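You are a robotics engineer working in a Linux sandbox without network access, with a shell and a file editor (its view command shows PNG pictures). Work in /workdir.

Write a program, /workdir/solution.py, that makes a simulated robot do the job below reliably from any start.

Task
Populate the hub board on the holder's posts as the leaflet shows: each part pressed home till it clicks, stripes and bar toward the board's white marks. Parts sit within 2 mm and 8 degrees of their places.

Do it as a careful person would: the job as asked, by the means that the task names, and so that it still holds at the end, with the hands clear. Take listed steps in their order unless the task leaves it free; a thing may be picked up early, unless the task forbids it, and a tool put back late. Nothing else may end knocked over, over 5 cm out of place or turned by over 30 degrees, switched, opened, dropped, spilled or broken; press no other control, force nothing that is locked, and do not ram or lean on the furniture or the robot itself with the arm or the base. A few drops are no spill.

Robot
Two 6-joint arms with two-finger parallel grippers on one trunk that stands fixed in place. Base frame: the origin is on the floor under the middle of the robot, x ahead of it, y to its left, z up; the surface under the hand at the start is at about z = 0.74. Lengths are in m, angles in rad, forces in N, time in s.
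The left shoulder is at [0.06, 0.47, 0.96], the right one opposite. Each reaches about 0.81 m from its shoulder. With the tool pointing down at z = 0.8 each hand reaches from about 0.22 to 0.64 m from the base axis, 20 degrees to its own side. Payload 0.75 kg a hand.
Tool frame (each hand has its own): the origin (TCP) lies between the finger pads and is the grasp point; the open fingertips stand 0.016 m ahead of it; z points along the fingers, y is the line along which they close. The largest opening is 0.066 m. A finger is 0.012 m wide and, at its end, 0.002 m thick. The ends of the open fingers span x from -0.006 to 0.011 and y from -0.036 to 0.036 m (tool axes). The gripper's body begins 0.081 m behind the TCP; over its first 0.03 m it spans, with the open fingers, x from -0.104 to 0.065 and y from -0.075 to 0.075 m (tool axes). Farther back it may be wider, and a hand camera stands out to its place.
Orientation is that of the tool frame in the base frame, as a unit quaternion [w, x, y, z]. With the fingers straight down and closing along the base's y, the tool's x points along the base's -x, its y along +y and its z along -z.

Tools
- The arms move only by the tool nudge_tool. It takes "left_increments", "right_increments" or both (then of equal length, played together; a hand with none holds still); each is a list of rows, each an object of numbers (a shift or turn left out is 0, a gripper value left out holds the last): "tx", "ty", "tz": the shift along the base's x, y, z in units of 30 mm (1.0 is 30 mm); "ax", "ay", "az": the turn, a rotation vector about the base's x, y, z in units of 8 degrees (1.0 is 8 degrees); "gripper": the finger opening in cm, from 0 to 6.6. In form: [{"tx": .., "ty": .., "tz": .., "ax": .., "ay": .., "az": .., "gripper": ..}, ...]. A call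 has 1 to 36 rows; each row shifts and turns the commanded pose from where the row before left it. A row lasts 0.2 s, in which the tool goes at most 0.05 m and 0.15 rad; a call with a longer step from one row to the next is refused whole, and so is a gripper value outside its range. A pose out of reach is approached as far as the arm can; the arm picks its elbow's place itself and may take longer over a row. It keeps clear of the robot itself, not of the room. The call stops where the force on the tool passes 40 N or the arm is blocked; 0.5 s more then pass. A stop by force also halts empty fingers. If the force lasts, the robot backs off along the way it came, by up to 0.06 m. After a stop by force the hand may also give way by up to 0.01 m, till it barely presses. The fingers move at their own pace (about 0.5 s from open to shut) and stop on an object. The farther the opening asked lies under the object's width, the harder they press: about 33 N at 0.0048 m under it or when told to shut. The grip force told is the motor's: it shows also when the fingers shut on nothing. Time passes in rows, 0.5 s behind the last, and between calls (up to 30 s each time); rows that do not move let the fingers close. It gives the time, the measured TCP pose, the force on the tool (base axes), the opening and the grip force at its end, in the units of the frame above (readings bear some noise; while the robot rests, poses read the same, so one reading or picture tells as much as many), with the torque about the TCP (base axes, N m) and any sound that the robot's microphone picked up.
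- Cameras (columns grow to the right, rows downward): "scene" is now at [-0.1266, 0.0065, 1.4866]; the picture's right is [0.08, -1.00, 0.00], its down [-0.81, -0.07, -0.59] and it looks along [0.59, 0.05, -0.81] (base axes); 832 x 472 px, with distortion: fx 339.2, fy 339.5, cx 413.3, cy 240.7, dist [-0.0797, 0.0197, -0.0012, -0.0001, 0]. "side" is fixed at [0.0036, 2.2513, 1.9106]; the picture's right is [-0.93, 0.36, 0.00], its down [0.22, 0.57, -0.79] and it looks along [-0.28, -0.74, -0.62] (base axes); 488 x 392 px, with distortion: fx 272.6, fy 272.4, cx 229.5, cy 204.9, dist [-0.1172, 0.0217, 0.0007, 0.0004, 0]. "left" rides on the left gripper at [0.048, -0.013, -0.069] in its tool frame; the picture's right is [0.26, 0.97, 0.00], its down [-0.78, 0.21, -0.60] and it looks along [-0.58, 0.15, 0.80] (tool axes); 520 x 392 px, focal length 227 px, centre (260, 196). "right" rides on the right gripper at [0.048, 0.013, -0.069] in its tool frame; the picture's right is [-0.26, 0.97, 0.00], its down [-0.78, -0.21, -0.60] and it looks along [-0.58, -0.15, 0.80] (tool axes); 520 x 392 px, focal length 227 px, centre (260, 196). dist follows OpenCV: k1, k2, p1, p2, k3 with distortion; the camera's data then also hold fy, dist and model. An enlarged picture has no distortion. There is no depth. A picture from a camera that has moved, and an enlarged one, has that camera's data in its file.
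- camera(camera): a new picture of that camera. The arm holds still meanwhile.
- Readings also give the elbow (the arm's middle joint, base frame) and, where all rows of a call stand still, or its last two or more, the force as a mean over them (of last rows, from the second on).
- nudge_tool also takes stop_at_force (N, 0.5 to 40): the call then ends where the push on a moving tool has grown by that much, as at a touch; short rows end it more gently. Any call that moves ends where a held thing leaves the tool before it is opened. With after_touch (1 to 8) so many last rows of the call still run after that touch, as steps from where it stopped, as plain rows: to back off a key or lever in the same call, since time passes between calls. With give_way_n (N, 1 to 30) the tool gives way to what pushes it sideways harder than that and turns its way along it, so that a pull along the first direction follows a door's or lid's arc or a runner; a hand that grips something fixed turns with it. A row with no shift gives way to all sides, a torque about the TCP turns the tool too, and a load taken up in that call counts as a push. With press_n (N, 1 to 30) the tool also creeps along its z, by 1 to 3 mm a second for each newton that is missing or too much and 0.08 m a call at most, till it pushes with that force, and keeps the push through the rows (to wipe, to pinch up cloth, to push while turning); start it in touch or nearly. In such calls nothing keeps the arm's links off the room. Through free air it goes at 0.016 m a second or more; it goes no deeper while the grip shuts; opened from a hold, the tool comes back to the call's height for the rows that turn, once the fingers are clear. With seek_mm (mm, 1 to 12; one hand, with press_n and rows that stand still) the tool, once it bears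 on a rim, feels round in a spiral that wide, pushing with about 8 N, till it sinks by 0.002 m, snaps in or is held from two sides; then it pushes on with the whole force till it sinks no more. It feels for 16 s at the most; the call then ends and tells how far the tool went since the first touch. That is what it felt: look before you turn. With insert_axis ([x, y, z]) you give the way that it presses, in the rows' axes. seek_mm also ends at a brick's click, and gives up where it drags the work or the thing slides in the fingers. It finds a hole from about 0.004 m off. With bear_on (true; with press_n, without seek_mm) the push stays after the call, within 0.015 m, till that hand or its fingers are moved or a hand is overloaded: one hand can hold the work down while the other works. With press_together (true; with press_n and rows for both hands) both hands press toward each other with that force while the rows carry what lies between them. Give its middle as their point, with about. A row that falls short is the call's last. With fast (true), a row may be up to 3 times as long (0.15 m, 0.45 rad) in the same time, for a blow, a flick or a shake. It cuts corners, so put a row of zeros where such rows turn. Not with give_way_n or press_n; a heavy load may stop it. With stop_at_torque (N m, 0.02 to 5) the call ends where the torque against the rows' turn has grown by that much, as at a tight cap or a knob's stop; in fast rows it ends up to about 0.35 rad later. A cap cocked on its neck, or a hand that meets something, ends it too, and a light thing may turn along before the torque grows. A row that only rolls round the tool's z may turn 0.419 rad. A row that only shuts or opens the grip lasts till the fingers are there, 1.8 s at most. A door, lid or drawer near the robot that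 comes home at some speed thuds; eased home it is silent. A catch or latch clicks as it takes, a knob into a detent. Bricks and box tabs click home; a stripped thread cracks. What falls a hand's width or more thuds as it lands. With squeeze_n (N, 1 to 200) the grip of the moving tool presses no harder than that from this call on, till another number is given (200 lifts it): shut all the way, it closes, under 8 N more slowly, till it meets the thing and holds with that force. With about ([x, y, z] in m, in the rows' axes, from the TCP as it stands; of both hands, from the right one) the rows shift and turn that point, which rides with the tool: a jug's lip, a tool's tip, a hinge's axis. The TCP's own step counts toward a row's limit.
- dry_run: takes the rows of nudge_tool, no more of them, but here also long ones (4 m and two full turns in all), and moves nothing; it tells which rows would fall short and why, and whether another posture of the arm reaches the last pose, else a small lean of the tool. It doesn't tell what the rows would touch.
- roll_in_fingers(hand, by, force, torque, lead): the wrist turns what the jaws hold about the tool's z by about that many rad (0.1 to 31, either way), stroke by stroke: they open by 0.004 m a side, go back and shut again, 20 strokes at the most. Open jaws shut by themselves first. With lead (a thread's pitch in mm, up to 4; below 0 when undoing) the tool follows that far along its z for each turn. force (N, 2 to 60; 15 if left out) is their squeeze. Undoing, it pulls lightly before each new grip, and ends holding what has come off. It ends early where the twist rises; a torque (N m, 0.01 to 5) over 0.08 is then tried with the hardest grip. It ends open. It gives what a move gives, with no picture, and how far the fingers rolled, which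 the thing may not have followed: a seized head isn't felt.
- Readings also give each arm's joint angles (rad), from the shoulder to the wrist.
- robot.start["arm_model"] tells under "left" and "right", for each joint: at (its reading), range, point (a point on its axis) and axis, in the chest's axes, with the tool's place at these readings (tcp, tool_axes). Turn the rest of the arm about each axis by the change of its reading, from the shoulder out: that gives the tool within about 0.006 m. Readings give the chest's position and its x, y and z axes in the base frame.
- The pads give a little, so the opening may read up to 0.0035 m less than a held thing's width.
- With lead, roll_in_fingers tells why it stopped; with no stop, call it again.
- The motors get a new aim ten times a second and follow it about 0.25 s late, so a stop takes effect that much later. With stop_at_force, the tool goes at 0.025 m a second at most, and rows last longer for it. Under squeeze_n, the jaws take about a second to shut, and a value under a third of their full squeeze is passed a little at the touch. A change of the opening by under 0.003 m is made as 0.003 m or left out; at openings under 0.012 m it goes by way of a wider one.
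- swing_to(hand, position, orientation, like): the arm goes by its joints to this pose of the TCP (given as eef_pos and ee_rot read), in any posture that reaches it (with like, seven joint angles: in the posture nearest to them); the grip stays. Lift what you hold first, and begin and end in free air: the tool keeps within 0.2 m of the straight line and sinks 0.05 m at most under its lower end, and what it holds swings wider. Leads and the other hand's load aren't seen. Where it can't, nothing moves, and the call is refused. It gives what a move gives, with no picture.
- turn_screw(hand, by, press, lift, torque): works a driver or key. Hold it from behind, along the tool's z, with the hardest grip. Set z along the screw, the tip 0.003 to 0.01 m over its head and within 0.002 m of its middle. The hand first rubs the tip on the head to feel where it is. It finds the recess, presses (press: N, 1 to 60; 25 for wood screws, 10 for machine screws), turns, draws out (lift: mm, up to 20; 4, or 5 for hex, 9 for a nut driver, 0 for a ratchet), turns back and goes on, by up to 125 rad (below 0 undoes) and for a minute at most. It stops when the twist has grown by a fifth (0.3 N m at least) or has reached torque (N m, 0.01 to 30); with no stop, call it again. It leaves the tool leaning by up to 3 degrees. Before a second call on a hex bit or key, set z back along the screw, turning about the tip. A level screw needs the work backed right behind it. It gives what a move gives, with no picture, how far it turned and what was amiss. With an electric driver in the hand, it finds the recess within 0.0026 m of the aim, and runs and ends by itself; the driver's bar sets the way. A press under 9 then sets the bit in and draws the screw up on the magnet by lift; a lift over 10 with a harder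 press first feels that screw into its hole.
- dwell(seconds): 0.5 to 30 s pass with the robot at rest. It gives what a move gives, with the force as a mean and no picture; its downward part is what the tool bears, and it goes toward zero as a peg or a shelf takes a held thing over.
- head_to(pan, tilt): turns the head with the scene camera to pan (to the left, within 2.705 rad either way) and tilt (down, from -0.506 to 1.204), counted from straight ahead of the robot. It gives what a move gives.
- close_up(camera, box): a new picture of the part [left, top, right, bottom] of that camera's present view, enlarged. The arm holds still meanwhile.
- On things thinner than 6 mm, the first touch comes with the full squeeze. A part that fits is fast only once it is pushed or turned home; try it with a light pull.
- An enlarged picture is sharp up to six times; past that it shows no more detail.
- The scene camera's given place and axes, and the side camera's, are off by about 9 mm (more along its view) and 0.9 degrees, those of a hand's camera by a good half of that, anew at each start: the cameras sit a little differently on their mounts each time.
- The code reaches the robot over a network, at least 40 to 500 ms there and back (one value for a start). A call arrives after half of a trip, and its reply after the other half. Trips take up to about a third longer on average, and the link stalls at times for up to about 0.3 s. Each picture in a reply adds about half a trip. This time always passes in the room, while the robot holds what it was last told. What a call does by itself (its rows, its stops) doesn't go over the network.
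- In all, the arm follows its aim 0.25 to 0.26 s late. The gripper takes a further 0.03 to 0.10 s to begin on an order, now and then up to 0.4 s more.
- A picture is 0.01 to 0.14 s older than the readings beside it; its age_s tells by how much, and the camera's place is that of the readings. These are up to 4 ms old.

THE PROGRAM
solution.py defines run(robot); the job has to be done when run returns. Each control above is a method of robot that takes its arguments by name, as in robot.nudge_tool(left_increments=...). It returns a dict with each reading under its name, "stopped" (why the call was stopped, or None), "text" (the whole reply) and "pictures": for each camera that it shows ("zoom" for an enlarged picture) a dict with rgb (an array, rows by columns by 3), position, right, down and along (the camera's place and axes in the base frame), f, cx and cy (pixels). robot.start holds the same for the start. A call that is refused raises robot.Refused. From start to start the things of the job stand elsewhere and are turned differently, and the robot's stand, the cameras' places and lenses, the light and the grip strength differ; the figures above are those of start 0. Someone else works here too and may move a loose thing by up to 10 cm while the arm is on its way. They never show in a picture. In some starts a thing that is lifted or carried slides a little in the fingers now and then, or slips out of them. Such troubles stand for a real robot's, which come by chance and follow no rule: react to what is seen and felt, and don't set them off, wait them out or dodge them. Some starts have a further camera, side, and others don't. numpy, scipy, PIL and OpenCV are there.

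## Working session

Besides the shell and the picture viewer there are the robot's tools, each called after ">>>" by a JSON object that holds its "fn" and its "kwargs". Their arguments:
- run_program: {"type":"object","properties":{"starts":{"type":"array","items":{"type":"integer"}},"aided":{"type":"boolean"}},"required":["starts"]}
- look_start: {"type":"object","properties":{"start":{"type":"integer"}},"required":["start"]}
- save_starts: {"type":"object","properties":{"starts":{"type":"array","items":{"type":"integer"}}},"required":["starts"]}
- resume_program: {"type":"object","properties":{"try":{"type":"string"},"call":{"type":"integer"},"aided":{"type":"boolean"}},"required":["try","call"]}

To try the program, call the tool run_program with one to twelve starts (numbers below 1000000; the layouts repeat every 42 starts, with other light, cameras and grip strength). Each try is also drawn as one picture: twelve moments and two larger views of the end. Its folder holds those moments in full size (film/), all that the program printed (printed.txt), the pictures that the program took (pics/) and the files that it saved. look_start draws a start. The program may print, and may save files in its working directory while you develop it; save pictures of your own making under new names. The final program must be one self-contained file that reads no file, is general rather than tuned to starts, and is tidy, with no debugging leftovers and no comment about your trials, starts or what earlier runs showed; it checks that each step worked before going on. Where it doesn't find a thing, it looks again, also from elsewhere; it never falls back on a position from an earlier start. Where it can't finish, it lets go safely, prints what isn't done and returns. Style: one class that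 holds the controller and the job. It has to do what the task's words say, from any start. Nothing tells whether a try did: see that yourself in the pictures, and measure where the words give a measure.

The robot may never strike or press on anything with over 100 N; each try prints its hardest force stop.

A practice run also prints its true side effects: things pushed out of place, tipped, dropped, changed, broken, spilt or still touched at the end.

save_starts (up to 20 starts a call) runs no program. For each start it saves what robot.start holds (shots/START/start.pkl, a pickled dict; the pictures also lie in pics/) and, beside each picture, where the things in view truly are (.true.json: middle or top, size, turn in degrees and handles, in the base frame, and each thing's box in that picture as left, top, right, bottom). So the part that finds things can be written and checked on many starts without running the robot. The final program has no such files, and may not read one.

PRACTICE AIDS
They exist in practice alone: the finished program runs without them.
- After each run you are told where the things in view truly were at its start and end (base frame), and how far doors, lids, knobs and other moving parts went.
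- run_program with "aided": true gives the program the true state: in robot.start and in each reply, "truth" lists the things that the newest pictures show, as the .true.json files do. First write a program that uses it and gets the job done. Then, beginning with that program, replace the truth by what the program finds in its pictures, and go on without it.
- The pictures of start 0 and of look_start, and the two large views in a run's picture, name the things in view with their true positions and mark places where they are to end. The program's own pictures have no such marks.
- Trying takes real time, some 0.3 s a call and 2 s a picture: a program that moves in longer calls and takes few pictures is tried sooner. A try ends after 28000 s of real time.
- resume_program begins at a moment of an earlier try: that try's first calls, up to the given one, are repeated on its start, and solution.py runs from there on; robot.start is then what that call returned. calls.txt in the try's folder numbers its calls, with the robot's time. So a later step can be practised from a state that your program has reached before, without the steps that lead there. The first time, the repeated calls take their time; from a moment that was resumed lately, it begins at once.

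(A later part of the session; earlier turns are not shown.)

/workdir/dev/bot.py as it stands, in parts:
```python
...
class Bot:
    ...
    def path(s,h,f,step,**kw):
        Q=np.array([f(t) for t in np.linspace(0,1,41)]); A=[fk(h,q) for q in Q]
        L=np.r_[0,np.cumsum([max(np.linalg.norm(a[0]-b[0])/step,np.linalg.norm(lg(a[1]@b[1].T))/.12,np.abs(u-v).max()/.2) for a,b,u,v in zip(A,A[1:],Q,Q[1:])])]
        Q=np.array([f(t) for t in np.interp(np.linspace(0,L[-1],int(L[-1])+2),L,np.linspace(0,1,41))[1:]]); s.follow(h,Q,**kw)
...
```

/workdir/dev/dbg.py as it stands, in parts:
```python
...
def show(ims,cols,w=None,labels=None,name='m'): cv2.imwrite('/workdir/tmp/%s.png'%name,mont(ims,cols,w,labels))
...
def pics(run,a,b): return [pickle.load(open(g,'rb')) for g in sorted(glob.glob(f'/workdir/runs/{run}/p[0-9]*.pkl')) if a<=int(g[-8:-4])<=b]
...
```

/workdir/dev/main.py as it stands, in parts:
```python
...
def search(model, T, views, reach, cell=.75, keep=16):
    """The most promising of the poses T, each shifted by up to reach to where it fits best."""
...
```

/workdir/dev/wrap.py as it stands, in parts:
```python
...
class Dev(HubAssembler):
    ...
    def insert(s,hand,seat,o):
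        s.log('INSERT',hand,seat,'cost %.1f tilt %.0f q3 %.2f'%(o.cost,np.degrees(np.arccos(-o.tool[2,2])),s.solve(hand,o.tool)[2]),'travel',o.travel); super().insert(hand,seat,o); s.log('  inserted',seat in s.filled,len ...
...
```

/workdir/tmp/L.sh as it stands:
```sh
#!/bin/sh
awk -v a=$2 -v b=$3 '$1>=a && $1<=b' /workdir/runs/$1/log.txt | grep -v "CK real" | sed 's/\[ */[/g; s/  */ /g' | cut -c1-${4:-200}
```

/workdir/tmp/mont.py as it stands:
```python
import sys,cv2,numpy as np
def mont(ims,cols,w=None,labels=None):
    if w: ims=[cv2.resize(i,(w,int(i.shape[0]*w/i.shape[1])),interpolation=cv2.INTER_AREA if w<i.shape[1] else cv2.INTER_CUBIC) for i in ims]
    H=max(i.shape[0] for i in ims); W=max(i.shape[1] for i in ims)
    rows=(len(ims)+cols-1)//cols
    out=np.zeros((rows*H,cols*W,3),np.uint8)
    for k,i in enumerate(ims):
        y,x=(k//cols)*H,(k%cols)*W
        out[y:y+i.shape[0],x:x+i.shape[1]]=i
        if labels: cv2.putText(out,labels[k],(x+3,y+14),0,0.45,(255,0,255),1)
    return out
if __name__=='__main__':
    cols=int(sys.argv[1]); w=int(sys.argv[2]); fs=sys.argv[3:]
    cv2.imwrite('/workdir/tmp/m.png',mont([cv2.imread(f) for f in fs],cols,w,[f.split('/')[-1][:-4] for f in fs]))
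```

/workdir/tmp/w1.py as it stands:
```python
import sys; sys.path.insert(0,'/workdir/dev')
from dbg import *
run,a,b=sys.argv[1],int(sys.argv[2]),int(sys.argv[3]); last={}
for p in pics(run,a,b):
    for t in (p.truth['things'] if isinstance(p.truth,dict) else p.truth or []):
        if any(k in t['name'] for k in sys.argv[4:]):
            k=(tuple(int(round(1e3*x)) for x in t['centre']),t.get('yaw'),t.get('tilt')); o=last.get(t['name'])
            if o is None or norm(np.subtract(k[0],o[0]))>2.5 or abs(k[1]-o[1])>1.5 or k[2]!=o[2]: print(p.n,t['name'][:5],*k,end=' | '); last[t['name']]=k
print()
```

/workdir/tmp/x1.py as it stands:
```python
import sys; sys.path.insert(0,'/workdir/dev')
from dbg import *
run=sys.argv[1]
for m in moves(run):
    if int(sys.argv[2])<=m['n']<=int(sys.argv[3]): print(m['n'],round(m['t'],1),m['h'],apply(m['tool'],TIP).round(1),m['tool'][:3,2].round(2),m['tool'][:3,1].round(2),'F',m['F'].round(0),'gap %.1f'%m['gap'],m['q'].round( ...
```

View /workdir/tmp/m.png

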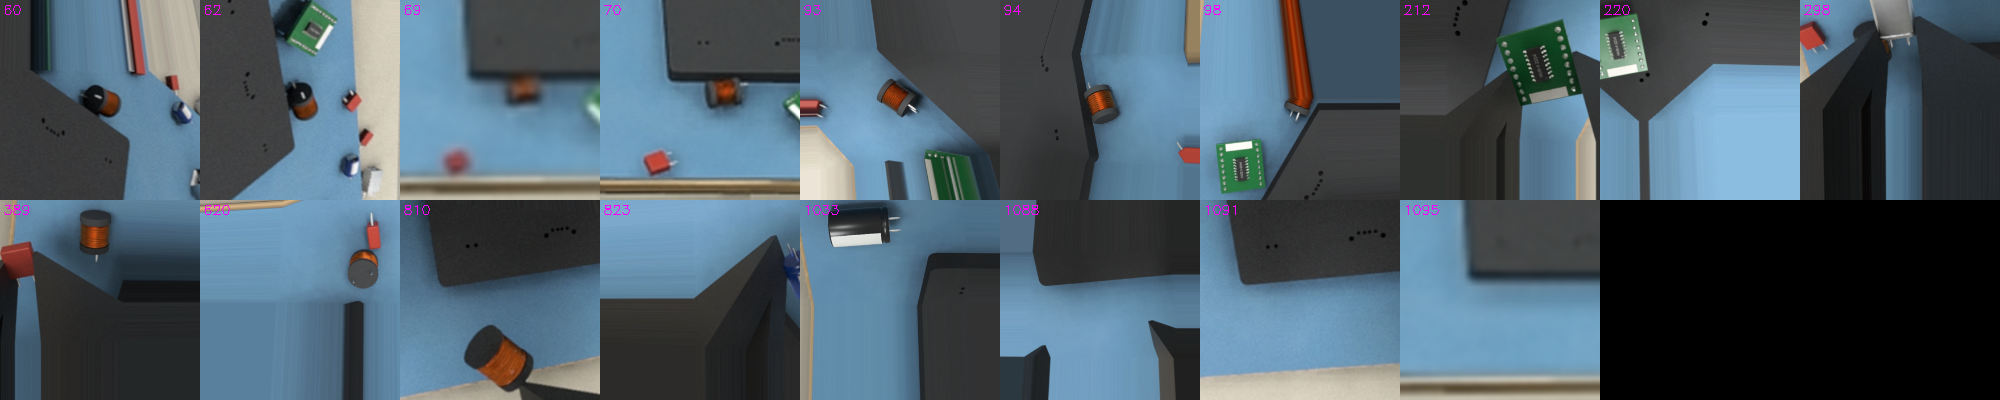

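```bash
cd /workdir && tmp/L.sh 042_start66 770 850 200; python3 tmp/x1.py 042_start66 800 822; python3 - <<'E'
import sys,os; sys.path.insert(0,'/workdir/dev')
from dbg import *
ps=pics('042_start66',795,840)
show([p.rgb[...,::-1] for p in ps],4,400,[str(p.n) for p in ps])
E
```

```text
771 t1651 settle r 1.1 -0.6,-1.9,-0.6 -1.2,-0.8,-0.7 -0.4,-0.8,-1.3 -0.3,-1.4,0.3
779 t1667 feel 0.3,0.7,-0.0/4/9N 0.3,1.1,-0.0/1/8N 1.4,-1.0,-0.8/4/7N 0.2,0.5,-0.1/5/6N 0.6,0.2,-0.1/2/7N 0.9,0.2,-0.2/4/6N 0.3,1.3,-0.3/4/6N 0.3,0.7,-0.3/5/8N
783 t1670 hold r small_cap True views 2 share 0.69 len 86 d [0.01 0.4 -0.18] rot [-0.03 -0.01 -0.04] mid [-4.51 -0.65 14.94] gap 6.7 bite [15.19 0. ]
783 t1670 board d [-0.1 -0.35 -0.05] [0.9 -0.29 -0.11] share 0.69 | tips [0.61 -1.03 -0.17] rot [0.01 -0.05 0.01]
783 t1670 TROUBLE the hold of a small_cap does not suit its seat
786 t1674 hold r small_cap True views 1 share 0.84 len 48 d [0.39 0.08 -0.29] rot [-0. 0.01 0.01] mid [-4.11 -0.58 14.65] gap 6.7 bite [17.07 0. ]
786 t1674 PUT right
789 t1687 settle r 1.5 -0.4,-0.6,1.0 0.6,-1.0,0.1
798 t1705 examine [364. -83. 757.] small_cap [371.7 -82.1 753.7] [0.17 -0.99 -0. ] beside 0.21 small_cap:14/0.53 small_cap:11/0.54 small_cap:9/0.53
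798 t1705 PICK right small_cap [372. -82. 754.] cost 9.7 own 2.5 tilt 0 hz -0.00 w 7.8 9.0 bite [10.65 0. ]
800 t1719 last fit 0.71
802 t1722 settle r 1.3 -0.6,-0.3,0.4
806 t1732 settle r 0.9 -8.9,9.0,2.3 5.6,-5.3,-1.5 2.1,-0.3,8.2 1.6,2.4,7.6
807 t1734 closed gap 16.7 for 7.8 err [2.02 -3.54 -43.95] [0.01 -0. -0. ]
807 t1734 TROUBLE the right hand does not get to its place
813 t1740 examine [376. -65. 754.] small_cap [372. -62.7 753.7] [0.86 0.51 -0. ] beside 0.02 small_cap:65/0.72 small_cap:65/0.71 large_cap:8/0.30
813 t1740 PICK right small_cap [372. -63. 754.] cost 9.5 own 3.2 tilt 0 hz -0.00 w 7.8 9.0 bite [7.84 0. ]
816 t1758 last fit 0.79
819 t1764 settle r 1.3 -0.3,-0.0,1.1 -0.3,-0.5,-0.3
820 t1765 settle r 0.9 0.4,-0.3,0.3
821 t1767 closed gap 6.7 for 7.8 err [0.33 -1.1 -0.1 ] [0. 0. 0.]
823 t1769 hold r small_cap True views 1 share 0.63 len 56 d [-0.26 0.02 -0.1 ] rot [-0.05 0.01 -0.02] mid [-2.31 0.02 13.74] gap 6.7 bite [6.41 0. ]
823 t1769 HANDOVER from right cost 3.9 offer 3.1 at [383. -9. 805.] w 7.8
830 t1783 hold r small_cap True views 2 share 0.73 len 126 d [1.02 -0.09 0.44] rot [-0.02 0. 0.02] mid [-1.29 -0.07 14.18] gap 6.7 bite [6.73 0. ]
830 t1783 last fit 0.73
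832 t1787 settle l 1.3 0.5,-0.5,0.2
833 t1789 settle l 0.9 0.6,0.3,-0.1
834 t1790 closed gap 6.7 for 7.8 err [-0.06 0.18 0.46] [-0. -0. -0.]
837 t1794 hold l small_cap True views 1 share 0.69 len 64 d [-0.98 -0.05 0.9 ] rot [0.03 0. 0.02] mid [6.79 -0.06 19.5 ] gap 6.7 bite [8.1 0. ]
837 t1794 INSERT left ('small_cap', -14, -4) cost 2.7 tilt 30 q3 1.11 travel 6.0
844 t1813 hold l small_cap True views 2 share 0.69 len 150 d [-0. 0.1 0.04] rot [-0.03 0.01 -0.01] mid [6.78 0.04 19.54] gap 6.7 bite [7.81 0. ]
844 t1813 board d [0.58 -0.39 0.78] [0.51 -0.36 -0.13] share 0.69 | tips [-1.32 0.39 4.53] rot [0.01 0.02 0.02]
845 t1817 settle l 1.1 0.1,-0.2,-0.4
801 1720.8 right [367.5 -81.8 770.9] [-0.  0. -1.] [ 0.09 -1.   -0.  ] F [1. 1. 4.] gap 16.7 [ 0.93  0.73  1.4  -0.09  1.03 -2.32]
802 1722.3 right [366.9 -82.4 763.7] [-0. -0. -1.] [ 0.08 -1.    0.  ] F [1. 0. 4.] gap 16.7 [ 0.93  0.74  1.4  -0.09  1.02 -2.31]
803 1724.1 right [358.5 -73.  753.7] [-0.    0.01 -1.  ] [ 0.11 -0.99 -0.01] F [-4. -1.  8.] gap 16.7 [ 0.96  0.76  1.4  -0.09  0.99 -2.32]
804 1726.7 right [373.  -87.3 749.9] [ 0.   -0.01 -1.  ] [ 0.07 -1.    0.01] F [0. 1. 4.] gap 16.7 [ 0.92  0.77  1.4  -0.1   1.   -2.31]
805 1729.3 right [369.6 -82.3 759.5] [ 0.  0. -1.] [ 0.08 -1.   -0.  ] F [-5. -5. 16.] gap 17.2 [ 0.93  0.75  1.4  -0.1   1.   -2.32]
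806 1731.5 right [369.  -79.6 758.9] [ 0.    0.01 -1.  ] [ 0.09 -1.   -0.01] F [-3. -4. 16.] gap 17.1 [ 0.93  0.76  1.4  -0.09  1.01 -2.32]
807 1733.7 right [369.1 -78.3 795.3] [-0.    0.01 -1.  ] [ 0.09 -1.   -0.01] F [ 3.  3. -7.] gap 16.7 [ 0.93  0.7   1.37 -0.09  1.09 -2.33]
808 1735.8 right [369.3 -79.8 824. ] [-0. -0. -1.] [ 0.09 -1.    0.  ] F [ 0.  0. -6.] gap 16.7 [ 0.93  0.65  1.35 -0.09  1.17 -2.33]
809 1736.8 right [369.7 -78.8 826. ] [-0. -0. -1.] [ 0.09 -1.    0.  ] F [ 2.  2. -6.] gap 65.9 [ 0.93  0.65  1.34 -0.09  1.18 -2.33]
812 1739.8 right [320.  -27.9 838.3] [ 0.47 -0.33 -0.82] [ 0.6  -0.56  0.58] F [ -3. -14.   1.] gap 65.9 [ 1.3   0.83  1.11 -0.68  1.47 -2.56]
815 1758.2 right [367.  -62.  787.3] [ 0.  0. -1.] [0.27 0.96 0.  ] F [2. 2. 4.] gap 25.9 [ 0.95  0.76  1.29 -0.1   1.12  1.2 ]
817 1759.8 right [367.2 -61.  771.2] [ 0.01 -0.   -1.  ] [0.26 0.97 0.  ] F [-4. -6.  3.] gap 16.9 [ 0.95  0.79  1.29 -0.11  1.09  1.19]
818 1761.4 right [366.3 -61.  764.4] [-0.  0. -1.] [0.27 0.96 0.  ] F [1. 2. 4.] gap 16.9 [ 0.95  0.8   1.29 -0.1   1.08  1.2 ]
819 1763.5 right [366.3 -61.5 763.1] [-0. -0. -1.] [ 0.27  0.96 -0.  ] F [2. 2. 4.] gap 16.9 [ 0.95  0.8   1.29 -0.1   1.08  1.2 ]
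820 1765.3 right [367.  -61.3 751.6] [ 0.  0. -1.] [0.27 0.96 0.  ] F [2. 1. 3.] gap 16.9 [ 0.95  0.82  1.29 -0.1   1.05  1.2 ]
821 1766.7 right [366.  -62.  751.5] [-0. -0. -1.] [ 0.26  0.96 -0.  ] F [ 3.  4. -2.] gap 6.7 [ 0.95  0.82  1.29 -0.1   1.05  1.2 ]
822 1768.9 right [365.7 -61.8 787.8] [-0.   -0.01 -1.  ] [ 0.26  0.97 -0.01] F [ 1.  2. -7.] gap 6.7 [ 0.95  0.76  1.28 -0.1   1.13  1.19]
```

View /workdir/tmp/m.png

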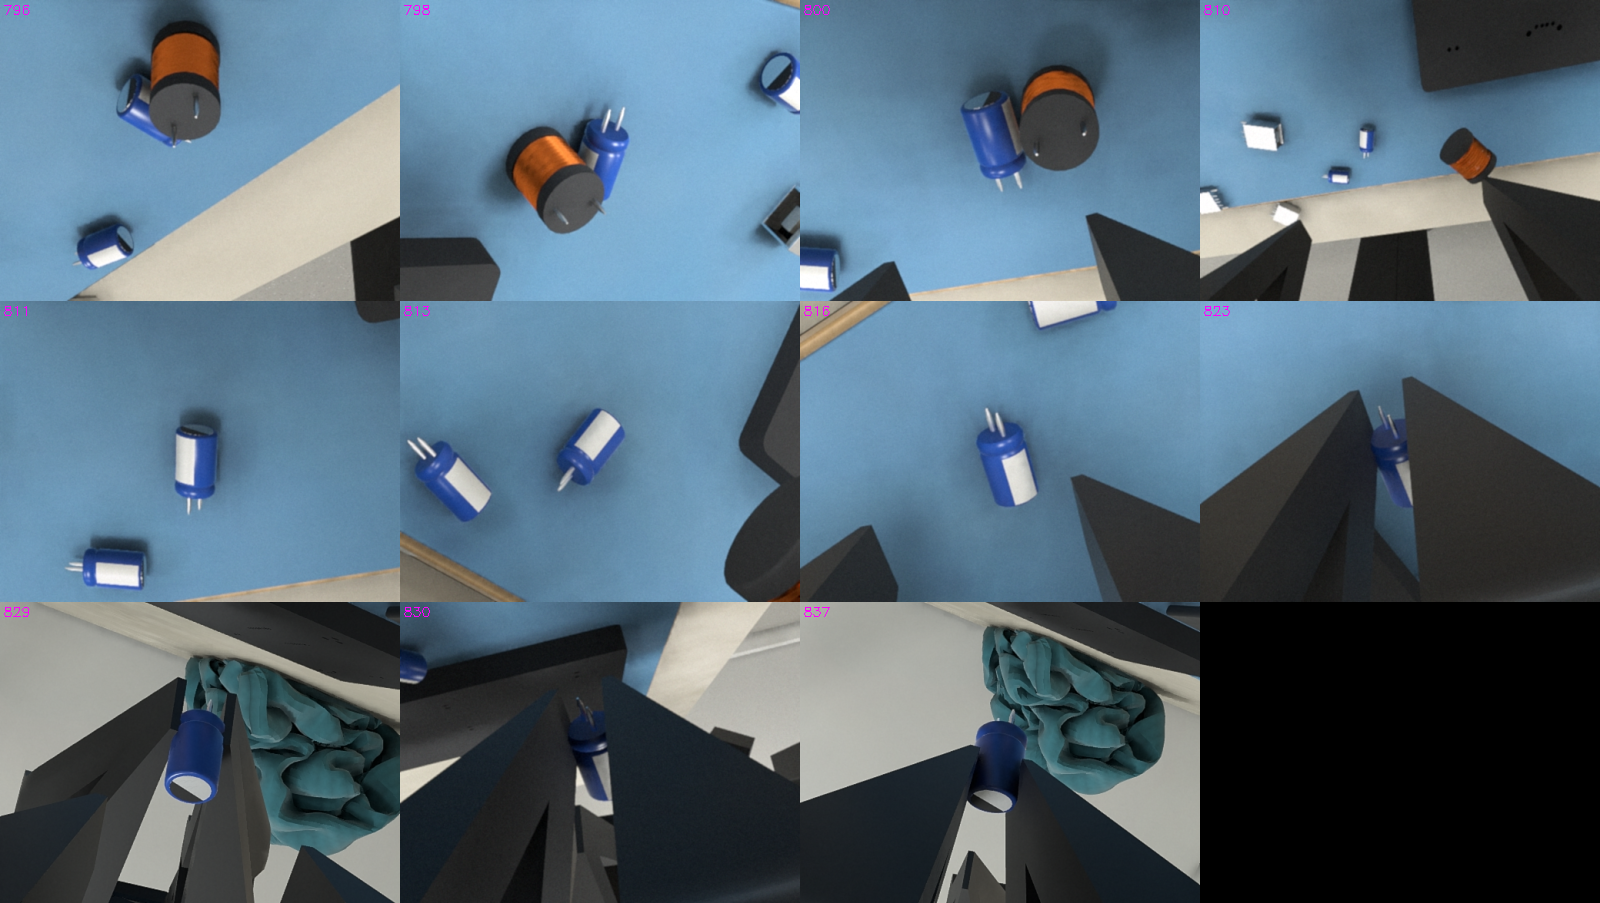

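```bash
cd /workdir && n=$(grep "STAGE ('jack" runs/042_start49/log.txt | cut -d' ' -f1); tmp/L.sh 042_start49 $n $((n+110)) 170 | grep -v "settle\|last fit" | head -40; n=$(grep "STAGE ('usb', -42" runs/042_start45/log.txt | cut -d' ' -f1); tmp/L.sh 042_start45 $n $((n+150)) 190 | grep -v "last fit" | head -50
```

```text
1322 t3181 inserted True 13
1322 t3181 STAGE ('jack', 37, 41) {}
1322 t3181 PICK right jack [567. -66. 755.] cost 16.1 own 6.1 rough tilt 36 hz 0.01 w 19.0 6.0 bite [28.11 0.06]
1333 t3208 closed gap 17.6 for 19.0 err [-1.53 -3.29 -0.51] [0.01 0. 0. ]
1334 t3210 PUT right
1346 t3250 examine [368. 74. 762.] jack [367.3 79.4 762.5] [1. -0. -0.] beside 0.04 jack:63/0.70 jack:63/0.70
1346 t3250 PICK right jack [367. 79. 762.] cost 3.1 own 1.5 tilt 50 hz -0.77 w 10.0 9.0 bite [40.5 2.35]
1356 t3275 closed gap 8.8 for 10.0 err [0.57 0.02 -0.15] [0. -0. -0.]
1358 t3277 hold r jack True views 1 share 0.82 len 67 d [2.27 -0.36 0.34] rot [0.04 0.28 0.03] mid [5.33 -0.35 18.19] gap 8.8 bite [38.5 2.12]
1362 t3289 holdB r jack True views 2 share 0.62 len 169 d [-0.87 0.24 -0.32] rot [-0.81 -0.28 1.34] mid [4.46 -0.11 17.87] gap 8.8 bite [38.45 2.67]
1362 t3289 PUT right
1374 t3335 examine [360. 58. 763.] jack [359.9 60.7 762.5] [1. -0. 0.] beside 0.03 jack:62/0.78 jack:62/0.78
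1374 t3335 PICK right jack [360. 61. 762.] cost 2.8 own 1.4 tilt 50 hz -0.77 w 10.0 9.0 bite [34.45 2.19]
1383 t3355 closed gap 8.8 for 10.0 err [-0.02 -0.07 -0.13] [0. 0. -0.]
1385 t3358 hold r jack True views 1 share 0.78 len 67 d [1.24 -0.54 1.28] rot [0.04 0.31 0.05] mid [3.21 -0.55 20.24] gap 8.8 bite [30.52 1.68]
1390 t3372 holdB r jack True views 2 share 0.65 len 165 d [-2.6 0.3 -1. ] rot [-0.83 -0.31 1.32] mid [0.61 -0.25 19.23] gap 8.8 bite [36.92 1.92]
1390 t3372 PUT right
1400 t3411 examine [368. 74. 763.] jack [368.2 75.3 762.5] [1. -0. 0.] beside 0.05 jack:67/0.77 jack:66/0.77
1400 t3411 PICK right jack [368. 75. 762.] cost 2.8 own 1.4 tilt 50 hz -0.77 w 10.0 9.0 bite [34.45 2.19]
1407 t3427 closed gap 8.8 for 10.0 err [-0.52 -0.13 -0.74] [-0. 0. -0.]
1409 t3429 hold r jack True views 1 share 0.85 len 71 d [2.52 -0.58 0.65] rot [0.05 0.32 0.04] mid [4.97 -0.58 20.2 ] gap 8.8 bite [25.92 2.23]
1414 t3443 holdB r jack True views 2 share 0.67 len 174 d [-2.49 0.12 -1.56] rot [-0.8 -0.35 1.34] mid [2.48 -0.46 18.64] gap 8.8 bite [39.6 2.27]
1414 t3443 PUT right
1425 t3487 examine [360. 82. 763.] jack [361.2 84.5 762.5] [1. -0. 0.] beside 0.03 jack:71/0.80 jack:71/0.80
1425 t3487 PICK right jack [361. 85. 762.] cost 2.7 own 1.4 tilt 50 hz -0.77 w 10.0 9.0 bite [34.45 2.19]
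1384 t3320 inserted True 17
1384 t3320 STAGE ('usb', -42, -42) {}
1384 t3320 PICK right usb [325. -53. 753.] cost 11.7 own 6.9 tilt 20 hz -0.34 w 14.25 3.0 bite [11.15 2.2 ]
1390 t3338 settle r 1.3 -1.0,-0.8,0.6 0.7,-0.3,-0.0
1392 t3343 settle r 0.9 0.3,-0.2,1.7 -0.6,0.1,-0.1
1393 t3344 closed gap 12.9 for 14.2 err [-0.62 -0.38 -0.43] [0. -0. -0.]
1395 t3347 hold r usb True views 1 share 0.72 len 113 d [-0.8 -0.24 1.21] rot [0. -0.09 -0.03] mid [-0.52 -0.23 17.64] gap 12.9 bite [2.04 2.53]
1395 t3347 HANDOVER from right cost 2.3 offer 1.9 at [379. -58. 805.] w 14.25
1402 t3361 hold r usb True views 2 share 0.74 len 189 d [1.26 0.16 -1.47] rot [-0. 0.09 0.02] mid [0.74 -0.07 16.17] gap 12.9 bite [13.81 2.13]
1404 t3366 settle l 1.3 -0.0,-0.1,0.6
1405 t3367 settle l 0.9 0.5,-0.6,0.1
1406 t3369 closed gap 15.2 for 14.2 err [1.55 0.88 1.03] [0. 0. -0.]
1409 t3373 hold l usb True views 1 share 0.67 len 57 d [-0.39 0.06 3.33] rot [0.05 -0.03 -0.01] mid [-2.75 0.07 22.3 ] gap 13.3 bite [4.22 2.1 ]
1413 t3384 holdB l usb True views 2 share 0.67 len 172 d [0.95 -0.37 -1.93] rot [0.03 0.03 0.02] mid [-1.8 -0.3 20.38] gap 13.3 bite [17.63 1.03]
1413 t3384 INSERT left ('usb', -42, -42) cost 1.6 tilt 41 q3 1.96 travel 9.0
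1419 t3398 hold l usb True views 2 share 0.69 len 139 d [0.57 0.01 -0.89] rot [-0.01 0.01 -0. ] mid [-1.22 -0.28 19.49] gap 12.9 bite [25.27 0.68]
1419 t3398 board d [0.16 -0.58 0.49] [0.21 -0.11 -1.18] share 0.62 | tips [1.96 1.33 5.73] rot [0. -0.01 -0.01]
1421 t3404 settle l 1.1 0.6,-0.2,1.1 0.0,-0.9,0.2
1425 t3412 feel 0.4,-1.0,-1.0/-8/9N 0.3,-1.6,-1.0/-9/7N -0.3,-0.5,-0.9/-7/8N 0.4,0.5,-3.5/-5/5N
1428 t3414 hold l usb True views 2 share 0.69 len 126 d [-0. 0. -0.15] rot [-0. -0.01 0. ] mid [-1.23 -0.28 19.34] gap 12.9 bite [26.09 0.66]
1428 t3414 board d [0.01 0.42 -0.07] [0.21 -0.28 -0.68] share 0.63 | tips [0.23 0.31 -2.88] rot [0. -0.01 -0.01]
1436 t3424 press way 2.5 -0.8,0.3,-0.5/5N -0.7,0.4,-0.6/9N -1.1,0.9,-0.8/9N -2.1,1.2,-0.9/9N -2.0,1.2,-1.3/16N -2.0,1.5,-1.6/20N -2.3,1.5,-1.8/19N -1.9,1.5,-1.0/-2N
1440 t3430 hold l usb True views 2 share 0.60 len 117 d [0.84 0.73 -0.71] rot [-0.04 0.04 -0.01] mid [-0.39 0.45 18.63] gap 12.9 bite [32.13 0.48]
1440 t3430 board d [-0.24 -0.59 0.19] [1.16 0.76 -2.36] share 0.66 | tips [0.65 0.11 -2.01] rot [0.04 -0.04 -0.04]
1453 t3447 press way 3.3 -0.4,0.1,-0.4/6N -0.3,0.0,-0.4/10N -0.4,0.1,-0.5/12N -0.5,0.2,-0.6/14N -0.5,0.4,-0.7/15N -0.5,0.2,-1.0/18N -0.8,0.1,-1.3/20N -1.1,0.3,-1.9/20N -1.9,0.7,-2.7/22N -2.5
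1456 t3449 hold l usb True views 2 share 0.66 len 111 d [1.5 -1.08 -0.38] rot [0.04 0.03 0.02] mid [1.11 -0.63 18.25] gap 12.9 bite [35.8 0.49]
1456 t3449 board d [-0.49 -0.4 0.05] [1.07 0.89 -2.25] share 0.65 | tips [-0.91 0.28 -2.68] rot [0.08 -0.01 -0.02]
1463 t3457 hold l usb True views 2 share 0.73 len 113 d [-0.46 0.11 0.86] rot [-0.02 -0.09 -0.03] mid [0.65 -0.53 19.11] gap 12.9 bite [26.66 0.82]
1463 t3457 board d [-0.5 -0.35 -0.51] [-0.15 -0.13 6.13] share 0.72 | tips [-0.79 0.53 8.66] rot [-0. -0.04 -0.03]
1465 t3463 settle l 1.1 -0.5,1.6,-1.5 -0.5,-0.4,0.7
1468 t3469 feel 1.7,-1.6,-0.3/-1/10N -0.4,-1.2,-0.7/-2/10N -0.1,0.8,-3.2/-4/4N
1471 t3470 hold l usb True views 2 share 0.64 len 107 d [-0.1 -0.07 -0.46] rot [0. -0.04 0.01] mid [0.55 -0.59 18.65] gap 12.9 bite [29.29 0.79]
1471 t3470 board d [-0.04 -0.27 0.29] [-0.05 1.05 1.35] share 0.65 | tips [-0.86 0.02 -2.85] rot [-0.03 0.01 -0.01]
1480 t3482 press way 2.5 -0.9,0.6,-0.4/4N -0.9,0.7,-0.5/6N -0.9,0.9,-0.7/9N -1.1,0.9,-0.9/10N -1.1,0.8,-1.0/16N -1.7,0.9,-1.1/16N -1.8,0.9,-1.1/20N -2.2,1.2,-1.7/21N -2.0,0.9,-1.1/1N
1484 t3485 hold l usb True views 2 share 0.64 len 115 d [1.2 -0.06 -0.38] rot [0.01 0.08 0.02] mid [1.75 -0.65 18.27] gap 12.9 bite [32.05 0.78]
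1484 t3485 board d [0.17 -0.16 -0.02] [0.62 -0.76 -4.11] share 0.66 | tips [-1.15 0.28 -2.29] rot [0.05 0.03 -0.01]
1489 t3492 hold l usb True views 2 share 0.69 len 167 d [-0.2 0.48 0.31] rot [-0.05 -0. -0.02] mid [1.56 -0.17 18.58] gap 12.9 bite [28.8 0.81]
1489 t3492 board d [-0.49 -0.53 0. ] [0.59 -0.37 2.05] share 0.68 | tips [-0.58 0.75 6.95] rot [0.04 -0.02 -0.03]
1490 t3496 settle l 1.1 -0.5,-0.6,-0.5
1495 t3506 feel 1.5,-0.9,-0.4/1/10N 0.2,-1.0,-0.7/-1/11N -0.7,-1.0,-0.7/4/6N 0.5,2.0,-0.8/5/9N -0.2,0.5,-3.5/5/6N
1498 t3508 hold l usb True views 2 share 0.69 len 143 d [-0.01 -0.03 -0.23] rot [0.01 -0.02 0. ] mid [1.55 -0.2 18.36] gap 12.9 bite [30.41 0.8 ]
1498 t3508 board d [0.03 0.14 -0.01] [1.12 0.23 -0.29] share 0.62 | tips [0.02 0.22 -2.75] rot [-0.01 0. 0.01]
1509 t3521 press way 2.6 -0.6,1.0,-0.6/4N -0.6,0.9,-0.7/8N -0.7,0.9,-0.8/11N -0.7,0.8,-0.8/14N -0.8,1.0,-0.8/15N -0.8,1.0,-0.9/19N -1.1,1.1,-1.1/22N -1.9,1.4,-1.6/21N -2.0,1.4,-1.9/25N -3.1,
1513 t3526 hold l usb True views 2 share 0.69 len 115 d [2.74 -0.06 -1.35] rot [-0. 0.11 0.01] mid [4.29 -0.25 17. ] gap 12.9 bite [31.75 1.16]
1513 t3526 board d [-0.57 -0.93 0.2 ] [0.99 0.86 0.84] share 0.67 | tips [-0.6 0.52 -2.31] rot [0.11 -0. 0.01]
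1526 t3543 press way 3.0 -0.2,0.1,-0.2/3N -0.2,0.2,-0.4/7N -0.3,0.3,-0.4/10N -0.2,0.2,-0.6/12N -0.4,0.2,-0.8/16N -0.6,0.4,-0.8/17N -0.8,0.4,-1.0/22N -1.0,0.6,-1.3/23N -1.9,0.4,-2.8/22N -2.4,
1530 t3549 hold l usb True views 2 share 0.80 len 153 d [2.77 0.18 0.07] rot [-0.03 0. -0.01] mid [7.06 -0.07 17.08] gap 12.9 bite [12.05 2.15]
1530 t3549 board d [-1. -0.83 0.19] [0.49 0.07 0.36] share 0.51 | tips [0.07 0.55 -2.33] rot [0.12 -0.05 0. ]
```

```bash
cd /workdir && cat > tmp/y1.py <<'E'
import sys,re,glob
for f in sorted(glob.glob('/workdir/runs/%s*/log.txt'%sys.argv[1])):
    out=[];snap=False
    for l in open(f):
        if ' INSERT ' in l:
            m=re.search(r"\('(\w+)'.*tilt (\d+)",l); out.append('%s%s'%(m[1][:3],m[2]))
        if 'heard' in l and 'snap' in l: snap=True
        if ' press way' in l:
            st=[x for x in l.split()[5:]]
            F=[float(x.split('/')[1][:-1]) for x in st]; xy=[float(v) for v in st[-2 if len(st)>1 else -1].split('/')[0].split(',')]
            out[-1]+=' %s%d/%.0f'%('+' if snap else '-',max(F),(xy[0]**2+xy[1]**2)**.5); snap=False
        if ' inserted' in l and snap: out[-1]+=' tap'; snap=False
    print(f.split('/')[-2],' | '.join(o for o in out if ' ' in o))
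E
python3 tmp/y1.py 042; python3 tmp/y1.py 041
```

```text
042_start45 chi23 +20/1 | cry7 +14/0 | fus28 +12/1 | fus40 +13/2 | fus26 +15/1 | fus19 +28/1 | sma20 +8/1 | sma20 +10/1 | sma20 +13/1 | sma10 +8/1 | coi41 +12/0 | lar40 +7/1 | jac31 +12/0 | hos11 -27/0 +26/1 | usb10 +23/1 | usb40 +29/0 | usb0 +23/1 | usb41 -20/3 -25/3 -21/3 -26/3 -25/2 | usb42 -24/2 -24/2 | usb40 -24/2 -26/2 | usb40 -24/2 -25/3 | usb40 -24/1 -25/2 -26/2 -24/2
042_start49 chi13 +19/2 | cry7 +12/1 | fus31 +21/0 | fus32 +15/1 | fus27 +29/1 | fus11 +23/2 | sma43 +11/2 | sma41 +6/1 | sma10 +15/2 | sma40 +8/1 | lar41 +11/2 | coi0 +16/2 | hos30 +18/1 | usb40 +21/2 | usb19 +28/1 | usb51 +28/1 | usb10 +26/1
042_start51 cry30 +10/2 | fus29 +28/0 | fus27 +28/0 | fus38 +7/1 | fus39 +21/1 | sma29 +11/0 | sma41 +15/1 | sma41 +16/0 | sma39 +4/1 | coi40 +9/2 | lar49 +8/1 | jac32 +23/2 | hos41 +19/2 | usb29 +24/0 | usb20 +25/0 | usb10 +23/1 | usb20 +31/1
042_start63 chi1 +11/1 | cry37 +6/0 | fus20 +9/1 | fus39 +12/1 | fus26 +26/1 | fus16 +9/0 | sma17 +10/1 | sma29 +8/0 | sma21 +8/0 | sma1 +12/0 | lar19 +7/0 | coi39 +10/1 | hos19 +22/0 | jac10 +14/1 | usb21 +29/0 | usb40 +30/0 | usb20 +21/1 | usb21 +21/0
042_start66 chi39 +25/1 | cry47 +8/1 | fus40 +22/1 | fus40 +15/1 | fus34 +25/0 | fus41 +12/1 | sma30 +12/0 | sma32 +16/1 | sma30 +13/0 | sma41 +4/1 | lar29 +12/1
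042_start70 chi39 +23/1 | cry41 +5/1
042_start73 chi31 +24/0 | cry39 +12/1
042_start76 chi30 +17/0 | cry42 +10/0 | fus63 +29/2 | fus39 +17/0 | fus31 +26/0 | fus40 +17/0 | sma33 +7/1 | sma31 +12/0 | sma37 +12/1 | sma9 +8/1 | coi30 +20/1 | lar29 +11/0 | jac39 +14/0 | hos40 +26/1 | usb40 +24/1 | usb40 +21/1 | usb50 +20/2 | usb1 +15/0
041_start0 chi40 +15/2 | cry40 +10/1 | fus41 +11/1 | fus38 +25/1 | fus40 +10/0 | fus34 +13/1 | sma24 +8/1 | sma42 +12/1 | sma23 +8/1 | sma43 +10/1 | lar50 +7/2 | coi40 +9/1 | hos41 +19/1 | usb20 +27/1 | usb32 +32/0
041_start10 chi39 +24/0 | cry49 +11/1 | fus39 +11/1 | fus34 +17/0 | fus29 +15/0 | fus27 +25/0 | sma43 +16/1 | sma28 +13/0 | sma17 +7/1 | sma34 +10/0 | coi39 +7/1 | lar41 +10/0 | jac50 +24/0 | usb33 +17/1 | usb27 +15/0 | usb42 +27/1
041_start11 chi39 +27/1 | cry42 +11/0 | fus39 +17/0 | fus41 +21/1 | fus40 +8/0 | fus23 +22/1 | sma39 +8/0 | sma31 +14/0 | sma25 +15/1 | sma40 +6/1 | coi40 +4/0 | lar29 +9/0 | jac49 +15/1 | hos30 +19/1 | usb40 +25/1 | usb21 +22/1 | usb41 +16/2
041_start2 chi19 +16/0 | cry9 +9/0 | fus27 +16/1 | fus24 +14/1 | fus55 +21/1 | fus18 +14/1 | sma42 +10/2 | sma10 +7/0 | sma9 +12/0 | sma9 +12/0 | coi20 +12/0 | lar19 +7/1 | jac30 +23/0 | usb20 +16/1 | usb33 +25/1 | usb28 +23/1
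041_start24 chi50 +30/0 | cry49 +7/1 | fus42 +21/1 | fus22 +10/1 | fus28 +22/1 | fus32 +19/0 | sma42 +8/1 | sma30 +7/0 | sma36 +15/1 | sma29 +9/1 | coi40 +11/1 | lar51 +11/2 | usb34 -32/2
041_start31 chi26 +20/0 | cry30 +14/1 | fus28 +13/0 | fus29 +10/1 | fus27 +19/1 | fus40 +27/2 | sma35 +15/0 | sma15 +8/0 | sma31 +17/1 | sma31 +13/0 | coi30 +6/0 | lar19 +6/1 | jac39 +12/1 | hos32 +25/0 | usb30 -36/1 -37/1 | usb34 -36/1 -36/0 -37/1 -36/1 | usb38 -36/0 | usb40 -36/1 | usb50 +28/0 | usb20 +28/0
041_start33 chi39 +15/0 | cry40 +12/0 | fus29 +15/1 | fus28 -32/2 +25/1 | fus26 +17/1 | fus36 +13/0 | sma31 +10/1 | sma31 +12/1 | sma28 +14/0 | sma17 +13/0 | coi41 +9/1 | lar20 +9/1 | jac54 +15/0 | hos30 +25/0 | usb41 +18/1 | usb34 +25/0 | usb40 -25/2 -25/2
041_start7 chi10 +24/1 | fus36 +9/0 | fus63 +17/1 | fus7 +8/1 | fus30 +19/0 | sma43 +7/0 | sma34 +6/1 | sma42 +6/1 | sma40 +7/1 | lar40 +7/1 | coi1 +4/1 | hos32 +21/1
```

```bash
cd /workdir && n=$(grep "STAGE ('chip" runs/042_start51/log.txt | cut -d' ' -f1); tmp/L.sh 042_start51 $n $((n+215)) 230 | grep -v "last fit" | head -60;  python3 tmp/w1.py 042_start51 $n $((n+700)) "hub board"
```

```text
182 t478 examine [573. -179. 754.] coil [570.9 -174.8 756. ] [-0.25 0.97 -0. ] beside 0.05 coil:70/0.75 coil:70/0.75 jack:17/0.29
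182 t478 STAGE bring_near {}
182 t478 STAGE ('chip', 0, 40) {}
182 t478 PICK right chip [537. -129. 755.] cost 10.8 own 0.8 tilt 20 hz -0.94 w 22 9.0 bite [27.02 2.56]
188 t509 settle r 1.3 1.3,0.3,1.6 -0.1,-0.9,-0.4
191 t516 settle r 0.9 0.5,0.7,0.1 0.3,0.5,0.7 0.5,-0.0,-0.1
192 t518 closed gap 20.8 for 22.0 err [-0.16 0.86 0.01] [-0. -0.01 0. ]
194 t520 hold r chip True views 1 share 0.88 len 167 d [0.17 -0.03 0.05] rot [-0.01 -0. -0. ] mid [3.94 -0.08 16. ] gap 20.8 bite [26.6 2.62]
194 t520 PUT right
197 t543 settle r 1.5 -0.7,-0.0,-0.2
204 t555 examine [357. -48. 755.] chip [356. -47.7 754.8] [0. -0. 1.] beside 0.00 chip:98/0.75 chip:96/0.76
204 t555 PICK right chip [356. -48. 755.] cost 4.1 own 1.8 tilt 40 hz -0.77 w 22 9.0 bite [14.94 0.63]
208 t568 settle r 1.3 -0.3,0.1,-0.5
210 t572 settle r 0.9 0.6,-0.7,-0.6 0.1,0.0,-0.1
211 t574 closed gap 20.8 for 22.0 err [-0.97 -0.69 0.16] [-0. 0. 0.]
213 t576 hold r chip True views 1 share 0.78 len 149 d [0.11 -0.18 0.82] rot [-0.01 0.02 0. ] mid [-0.91 -0.19 16.83] gap 20.8 bite [15.59 1.82]
213 t576 INSERT right ('chip', 0, 40) cost 3.5 tilt 39 q3 0.93 travel 9.0
219 t587 hold r chip True views 2 share 0.72 len 262 d [0.12 0.05 -0.4 ] rot [0.01 -0.01 0.01] mid [-0.79 -0.14 16.43] gap 20.8 bite [18.15 1.88]
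219 t587 board d [0.61 0.27 0.38] [0.24 -0.67 -0.27] share 0.74 | tips [-3.89 -0.63 7.85] rot [-0.01 0.02 0. ]
224 t599 settle r 1.1 -0.1,1.3,1.8 0.2,0.2,-1.6 -1.2,-1.4,-1.7 0.4,0.0,1.0 1.4,0.4,1.9
225 t601 feel -0.8,-0.1,-3.9/0/5N
228 t603 hold r chip True views 2 share 0.70 len 262 d [-0.02 0.14 -0.1 ] rot [0. -0.01 0. ] mid [-0.81 -0.01 16.33] gap 20.8 bite [18.84 2.01]
228 t603 board d [0.03 0.34 0.47] [-1.77 1.38 -0.2 ] share 0.8 | tips [-0.25 -2.05 -4.34] rot [-0.01 -0.01 0. ]
232 t607 hold r chip True views 2 share 0.72 len 261 d [-0.2 -0.11 0.3 ] rot [0. -0. -0.] mid [-1.02 -0.12 16.63] gap 20.8 bite [16.54 1.98]
232 t607 board d [0.9 -1.28 5.36] [9.48 -0.58 -2.98] share 0.57 | tips [-0.13 -2.47 -3.82] rot [-0.03 -0.02 -0. ]
240 t623 holder [474.1 -0.1 753. ] h-90 0.9069637047409955
240 t623 board d [-1.16 0.31 -6.21] [-7.95 -0.12 2.89] share 0.37 | tips [291.35 -105.38 58.52] rot [-0.06 -1.11 2.84]
240 t623 TROUBLE the board is not where it was
242 t624 hold r chip True views 1 share 0.77 len 149 d [0.06 -0.05 -0.05] rot [-0.01 -0. -0. ] mid [-0.96 -0.16 16.58] gap 20.8 bite [17.08 2.08]
242 t624 INSERT right ('chip', 0, 40) cost 3.8 tilt 41 q3 0.95 travel 9.0
249 t646 hold r chip True views 2 share 0.70 len 262 d [0.07 -0.01 -0.21] rot [0. 0.01 0. ] mid [-0.89 -0.17 16.37] gap 20.8 bite [18.3 1.95]
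249 t646 board d [-0.09 -0.06 0.25] [0.28 -0.64 -2.71] share 0.76 | tips [-1.75 0.52 7.21] rot [0.01 0.01 0. ]
250 t650 settle r 1.1 -0.5,0.1,0.3
251 t652 feel 0.8,0.9,-3.7/0/4N
254 t653 hold r chip True views 2 share 0.71 len 264 d [-0.04 0.07 -0.02] rot [-0. 0. 0.] mid [-0.93 -0.11 16.35] gap 20.8 bite [18.2 1.87]
254 t653 board d [0.57 0.05 0.24] [0.67 1.21 -3.87] share 0.78 | tips [-2.79 0.39 -3.04] rot [0.01 0. -0. ]
258 t657 hold r chip True views 2 share 0.73 len 266 d [0.03 -0.06 0. ] rot [-0. 0.01 0. ] mid [-0.91 -0.16 16.35] gap 20.8 bite [18.21 1.78]
258 t657 board d [0.09 0.19 -0.21] [0.58 -0.4 1.9 ] share 0.78 | tips [-2.96 -0.3 4.6 ] rot [0.02 0. -0.01]
260 t663 settle r 1.1 0.7,2.1,3.2 -0.7,-0.6,0.0
262 t666 feel 0.7,0.3,-0.0/-5/6N -0.7,-1.4,-4.3/-2/4N
265 t668 hold r chip True views 2 share 0.72 len 263 d [0. 0.08 0. ] rot [0.01 -0.01 -0. ] mid [-0.9 -0.08 16.36] gap 20.8 bite [18.35 1.95]
265 t668 board d [0.06 0.28 0.27] [-1.44 0.09 2.76] share 0.79 | tips [0.82 -2.07 -4.47] rot [-0.01 0. 0. ]
269 t672 hold r chip True views 2 share 0.72 len 262 d [0.03 -0.05 -0.06] rot [-0. -0. -0.] mid [-0.87 -0.14 16.3 ] gap 20.8 bite [18.85 1.99]
269 t672 board d [0.1 -0.23 -0.17] [-0.33 -1.47 0.46] share 0.76 | tips [2.35 -3.3 2.37] rot [-0.01 0. -0.01]
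271 t678 settle r 1.1 -0.2,1.8,2.4 -0.2,-0.8,0.6
278 t691 feel 0.2,2.1,-0.0/6/6N 0.2,0.1,-0.0/5/7N 1.3,0.6,-0.1/4/5N 0.4,1.8,0.4/1/3N 0.5,1.4,0.5/3/3N -0.5,0.3,-0.9/1/3N -1.0,-1.9,-2.5/5/2N
281 t693 hold r chip True views 2 share 0.70 len 264 d [-0.03 0.01 -0. ] rot [0. -0. 0.] mid [-0.9 -0.13 16.29] gap 20.8 bite [18.81 1.98]
281 t693 board d [-0.04 -0.41 -0. ] [-0.11 0.23 -1.19] share 0.77 | tips [4.09 -2.75 -5.74] rot [0.01 0.01 0. ]
285 t697 hold r chip True views 2 share 0.74 len 262 d [-0.01 -0. 0.05] rot [-0.01 0.01 -0. ] mid [-0.91 -0.13 16.34] gap 20.8 bite [18.33 1.89]
285 t697 board d [0.09 -0.01 -0.05] [0.08 -0.12 0.84] share 0.79 | tips [7.09 -4.65 4.24] rot [0.02 0.01 -0. ]
289 t707 settle r 1.1 -0.2,0.5,2.4 -0.3,0.1,3.1 0.3,-0.3,-1.1 0.1,-0.1,-0.1
291 t711 feel 0.6,1.2,0.0/2/6N -0.2,0.9,-4.5/1/4N
294 t713 hold r chip True views 2 share 0.68 len 263 d [-0.03 0.06 0.05] rot [0.01 -0.01 0. ] mid [-0.94 -0.07 16.4 ] gap 20.8 bite [18.15 2. ]
294 t713 board d [-0.3 0.87 0.26] [-0.38 0.96 -0.83] share 0.78 | tips [-1.31 -1.91 -3.89] rot [0. 0.01 0.01]
298 t717 hold r chip True views 2 share 0.72 len 263 d [0.15 0.06 -0.31] rot [-0. 0. 0.] mid [-0.79 -0.01 16.09] gap 20.8 bite [20.38 2.01]
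298 t717 board d [0.03 0.01 0.21] [0.18 -0.21 -0.12] share 0.76 | tips [-0.32 -1.85 3.8 ] rot [0. 0.01 -0. ]
303 t729 settle r 1.1 -0.2,1.9,3.5 0.1,1.4,2.9 -0.2,-1.5,-0.5 -0.7,-1.8,-2.3 0.7,0.3,1.2
305 t733 feel 1.0,0.7,-0.2/-1/7N -0.9,-1.1,-4.6/1/5N
308 t734 hold r chip True views 2 share 0.66 len 263 d [-0.04 -0.05 0.12] rot [0. -0.01 0. ] mid [-0.83 -0.06 16.21] gap 20.8 bite [19.8 2.16]
308 t734 board d [-0.47 -0.05 -0.1 ] [-1.36 0.06 1.03] share 0.78 | tips [0.56 -2.06 -4.62] rot [-0.01 -0. 0. ]
182 large (471, -5, 772) -90.0 0 | 231 large (470, -6, 776) -90.0 4 | 235 large (470, -6, 780) -90.0 8 | 240 large (471, -5, 772) -90.0 0 | 311 large (470, -6, 777) -90.0 5 | 316 large (470, -7, 772) -90.0 0 | 345 large (468, -10, 772) -91.0 0 | 368 large (468, -9, 777) -91.0 5 | 373 large (468, -9, 772) -91.0 0 | 393 large (468, -9, 776) -91.0 4 | 397 large (467, -9, 780) -91.0 8 | 402 large (468, -9, 772) -91.0 0 | 420 large (468, -10, 776) -91.0 4 | 424 large (467, -9, 780) -91.0 8 | 429 large (468, -9, 772) -91.0 0 | 544 large (466, -11, 772) -92.0 0 | 548 large (464, -14, 772) -92.0 0 | 561 large (463, -14, 777) -93.0 5 | 566 large (464, -15, 772) -93.0 0 | 598 large (462, -17, 772) -93.0 0 | 608 large (462, -16, 776) -93.0 4 | 613 large (463, -16, 772) -93.0 0 | 641 large (461, -17, 777) -93.0 4 | 646 large (462, -17, 772) -93.0 0 | 667 large (461, -17, 777) -93.0 5 | 672 large (462, -17, 772) -93.0 0 | 809 large (461, -18, 773) -94.0 1 | 813 large (461, -18, 777) -94.0 5 | 817 large (461, -18, 772) -94.0 0 | 
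```

```bash
cd /workdir && python3 tmp/x1.py 042_start51 285 298; python3 - <<'E'
import sys,os; sys.path.insert(0,'dev')
from dbg import *
ims=[cv2.imread('runs/042_start51/f%04d_hold.jpg'%n) for n in (254,285,294)]
show(ims,3,None,['254','285','294'])
E
```

```text
286 701.1 right [517.   -0.2 789.7] [ 0.65 -0.01 -0.76] [ 0.   -1.    0.02] F [-10. -14.   4.] gap 20.8 [ 0.98  1.02  0.94 -0.77  0.94 -1.85]
287 703.1 right [516.9  -0.6 790.5] [ 0.66 -0.   -0.76] [ 0.01 -1.    0.01] F [-7. -9.  2.] gap 20.8 [ 0.97  1.01  0.96 -0.77  0.92 -1.84]
288 705.2 right [517.4  -1.  786.2] [ 0.65 -0.01 -0.76] [ 0.   -1.    0.02] F [-10. -14.   4.] gap 20.8 [ 0.97  1.03  0.93 -0.76  0.94 -1.85]
289 707.4 right [517.3  -0.9 787.2] [ 0.65 -0.   -0.76] [ 0.01 -1.    0.01] F [ -9. -12.   3.] gap 20.8 [ 0.97  1.02  0.95 -0.76  0.93 -1.85]
290 709.3 right [517.7   0.5 785.2] [ 0.66 -0.01 -0.75] [ 0.01 -1.    0.01] F [ -9. -13.   6.] gap 20.8 [ 0.98  1.03  0.94 -0.78  0.93 -1.83]
291 711.1 right [517.    0.2 780.6] [ 0.65 -0.01 -0.76] [ 0.01 -1.    0.01] F [-11. -14.   4.] gap 20.8 [ 0.98  1.04  0.94 -0.78  0.92 -1.83]
292 712.6 right [517.1  -0.1 781.5] [ 0.66 -0.01 -0.75] [ 0.   -1.    0.01] F [-2. -5. -1.] gap 20.8 [ 0.98  1.04  0.94 -0.78  0.93 -1.83]
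295 715.4 right [517.1  -1.2 788.9] [ 0.66 -0.01 -0.75] [ 0.   -1.    0.02] F [10. 15. -7.] gap 20.8 [ 0.98  1.02  0.95 -0.78  0.94 -1.83]
296 716.8 right [517.2  -1.  789.2] [ 0.66 -0.01 -0.75] [-0.   -1.    0.01] F [ 7. 11. -2.] gap 20.8 [ 0.98  1.02  0.95 -0.78  0.93 -1.83]
```

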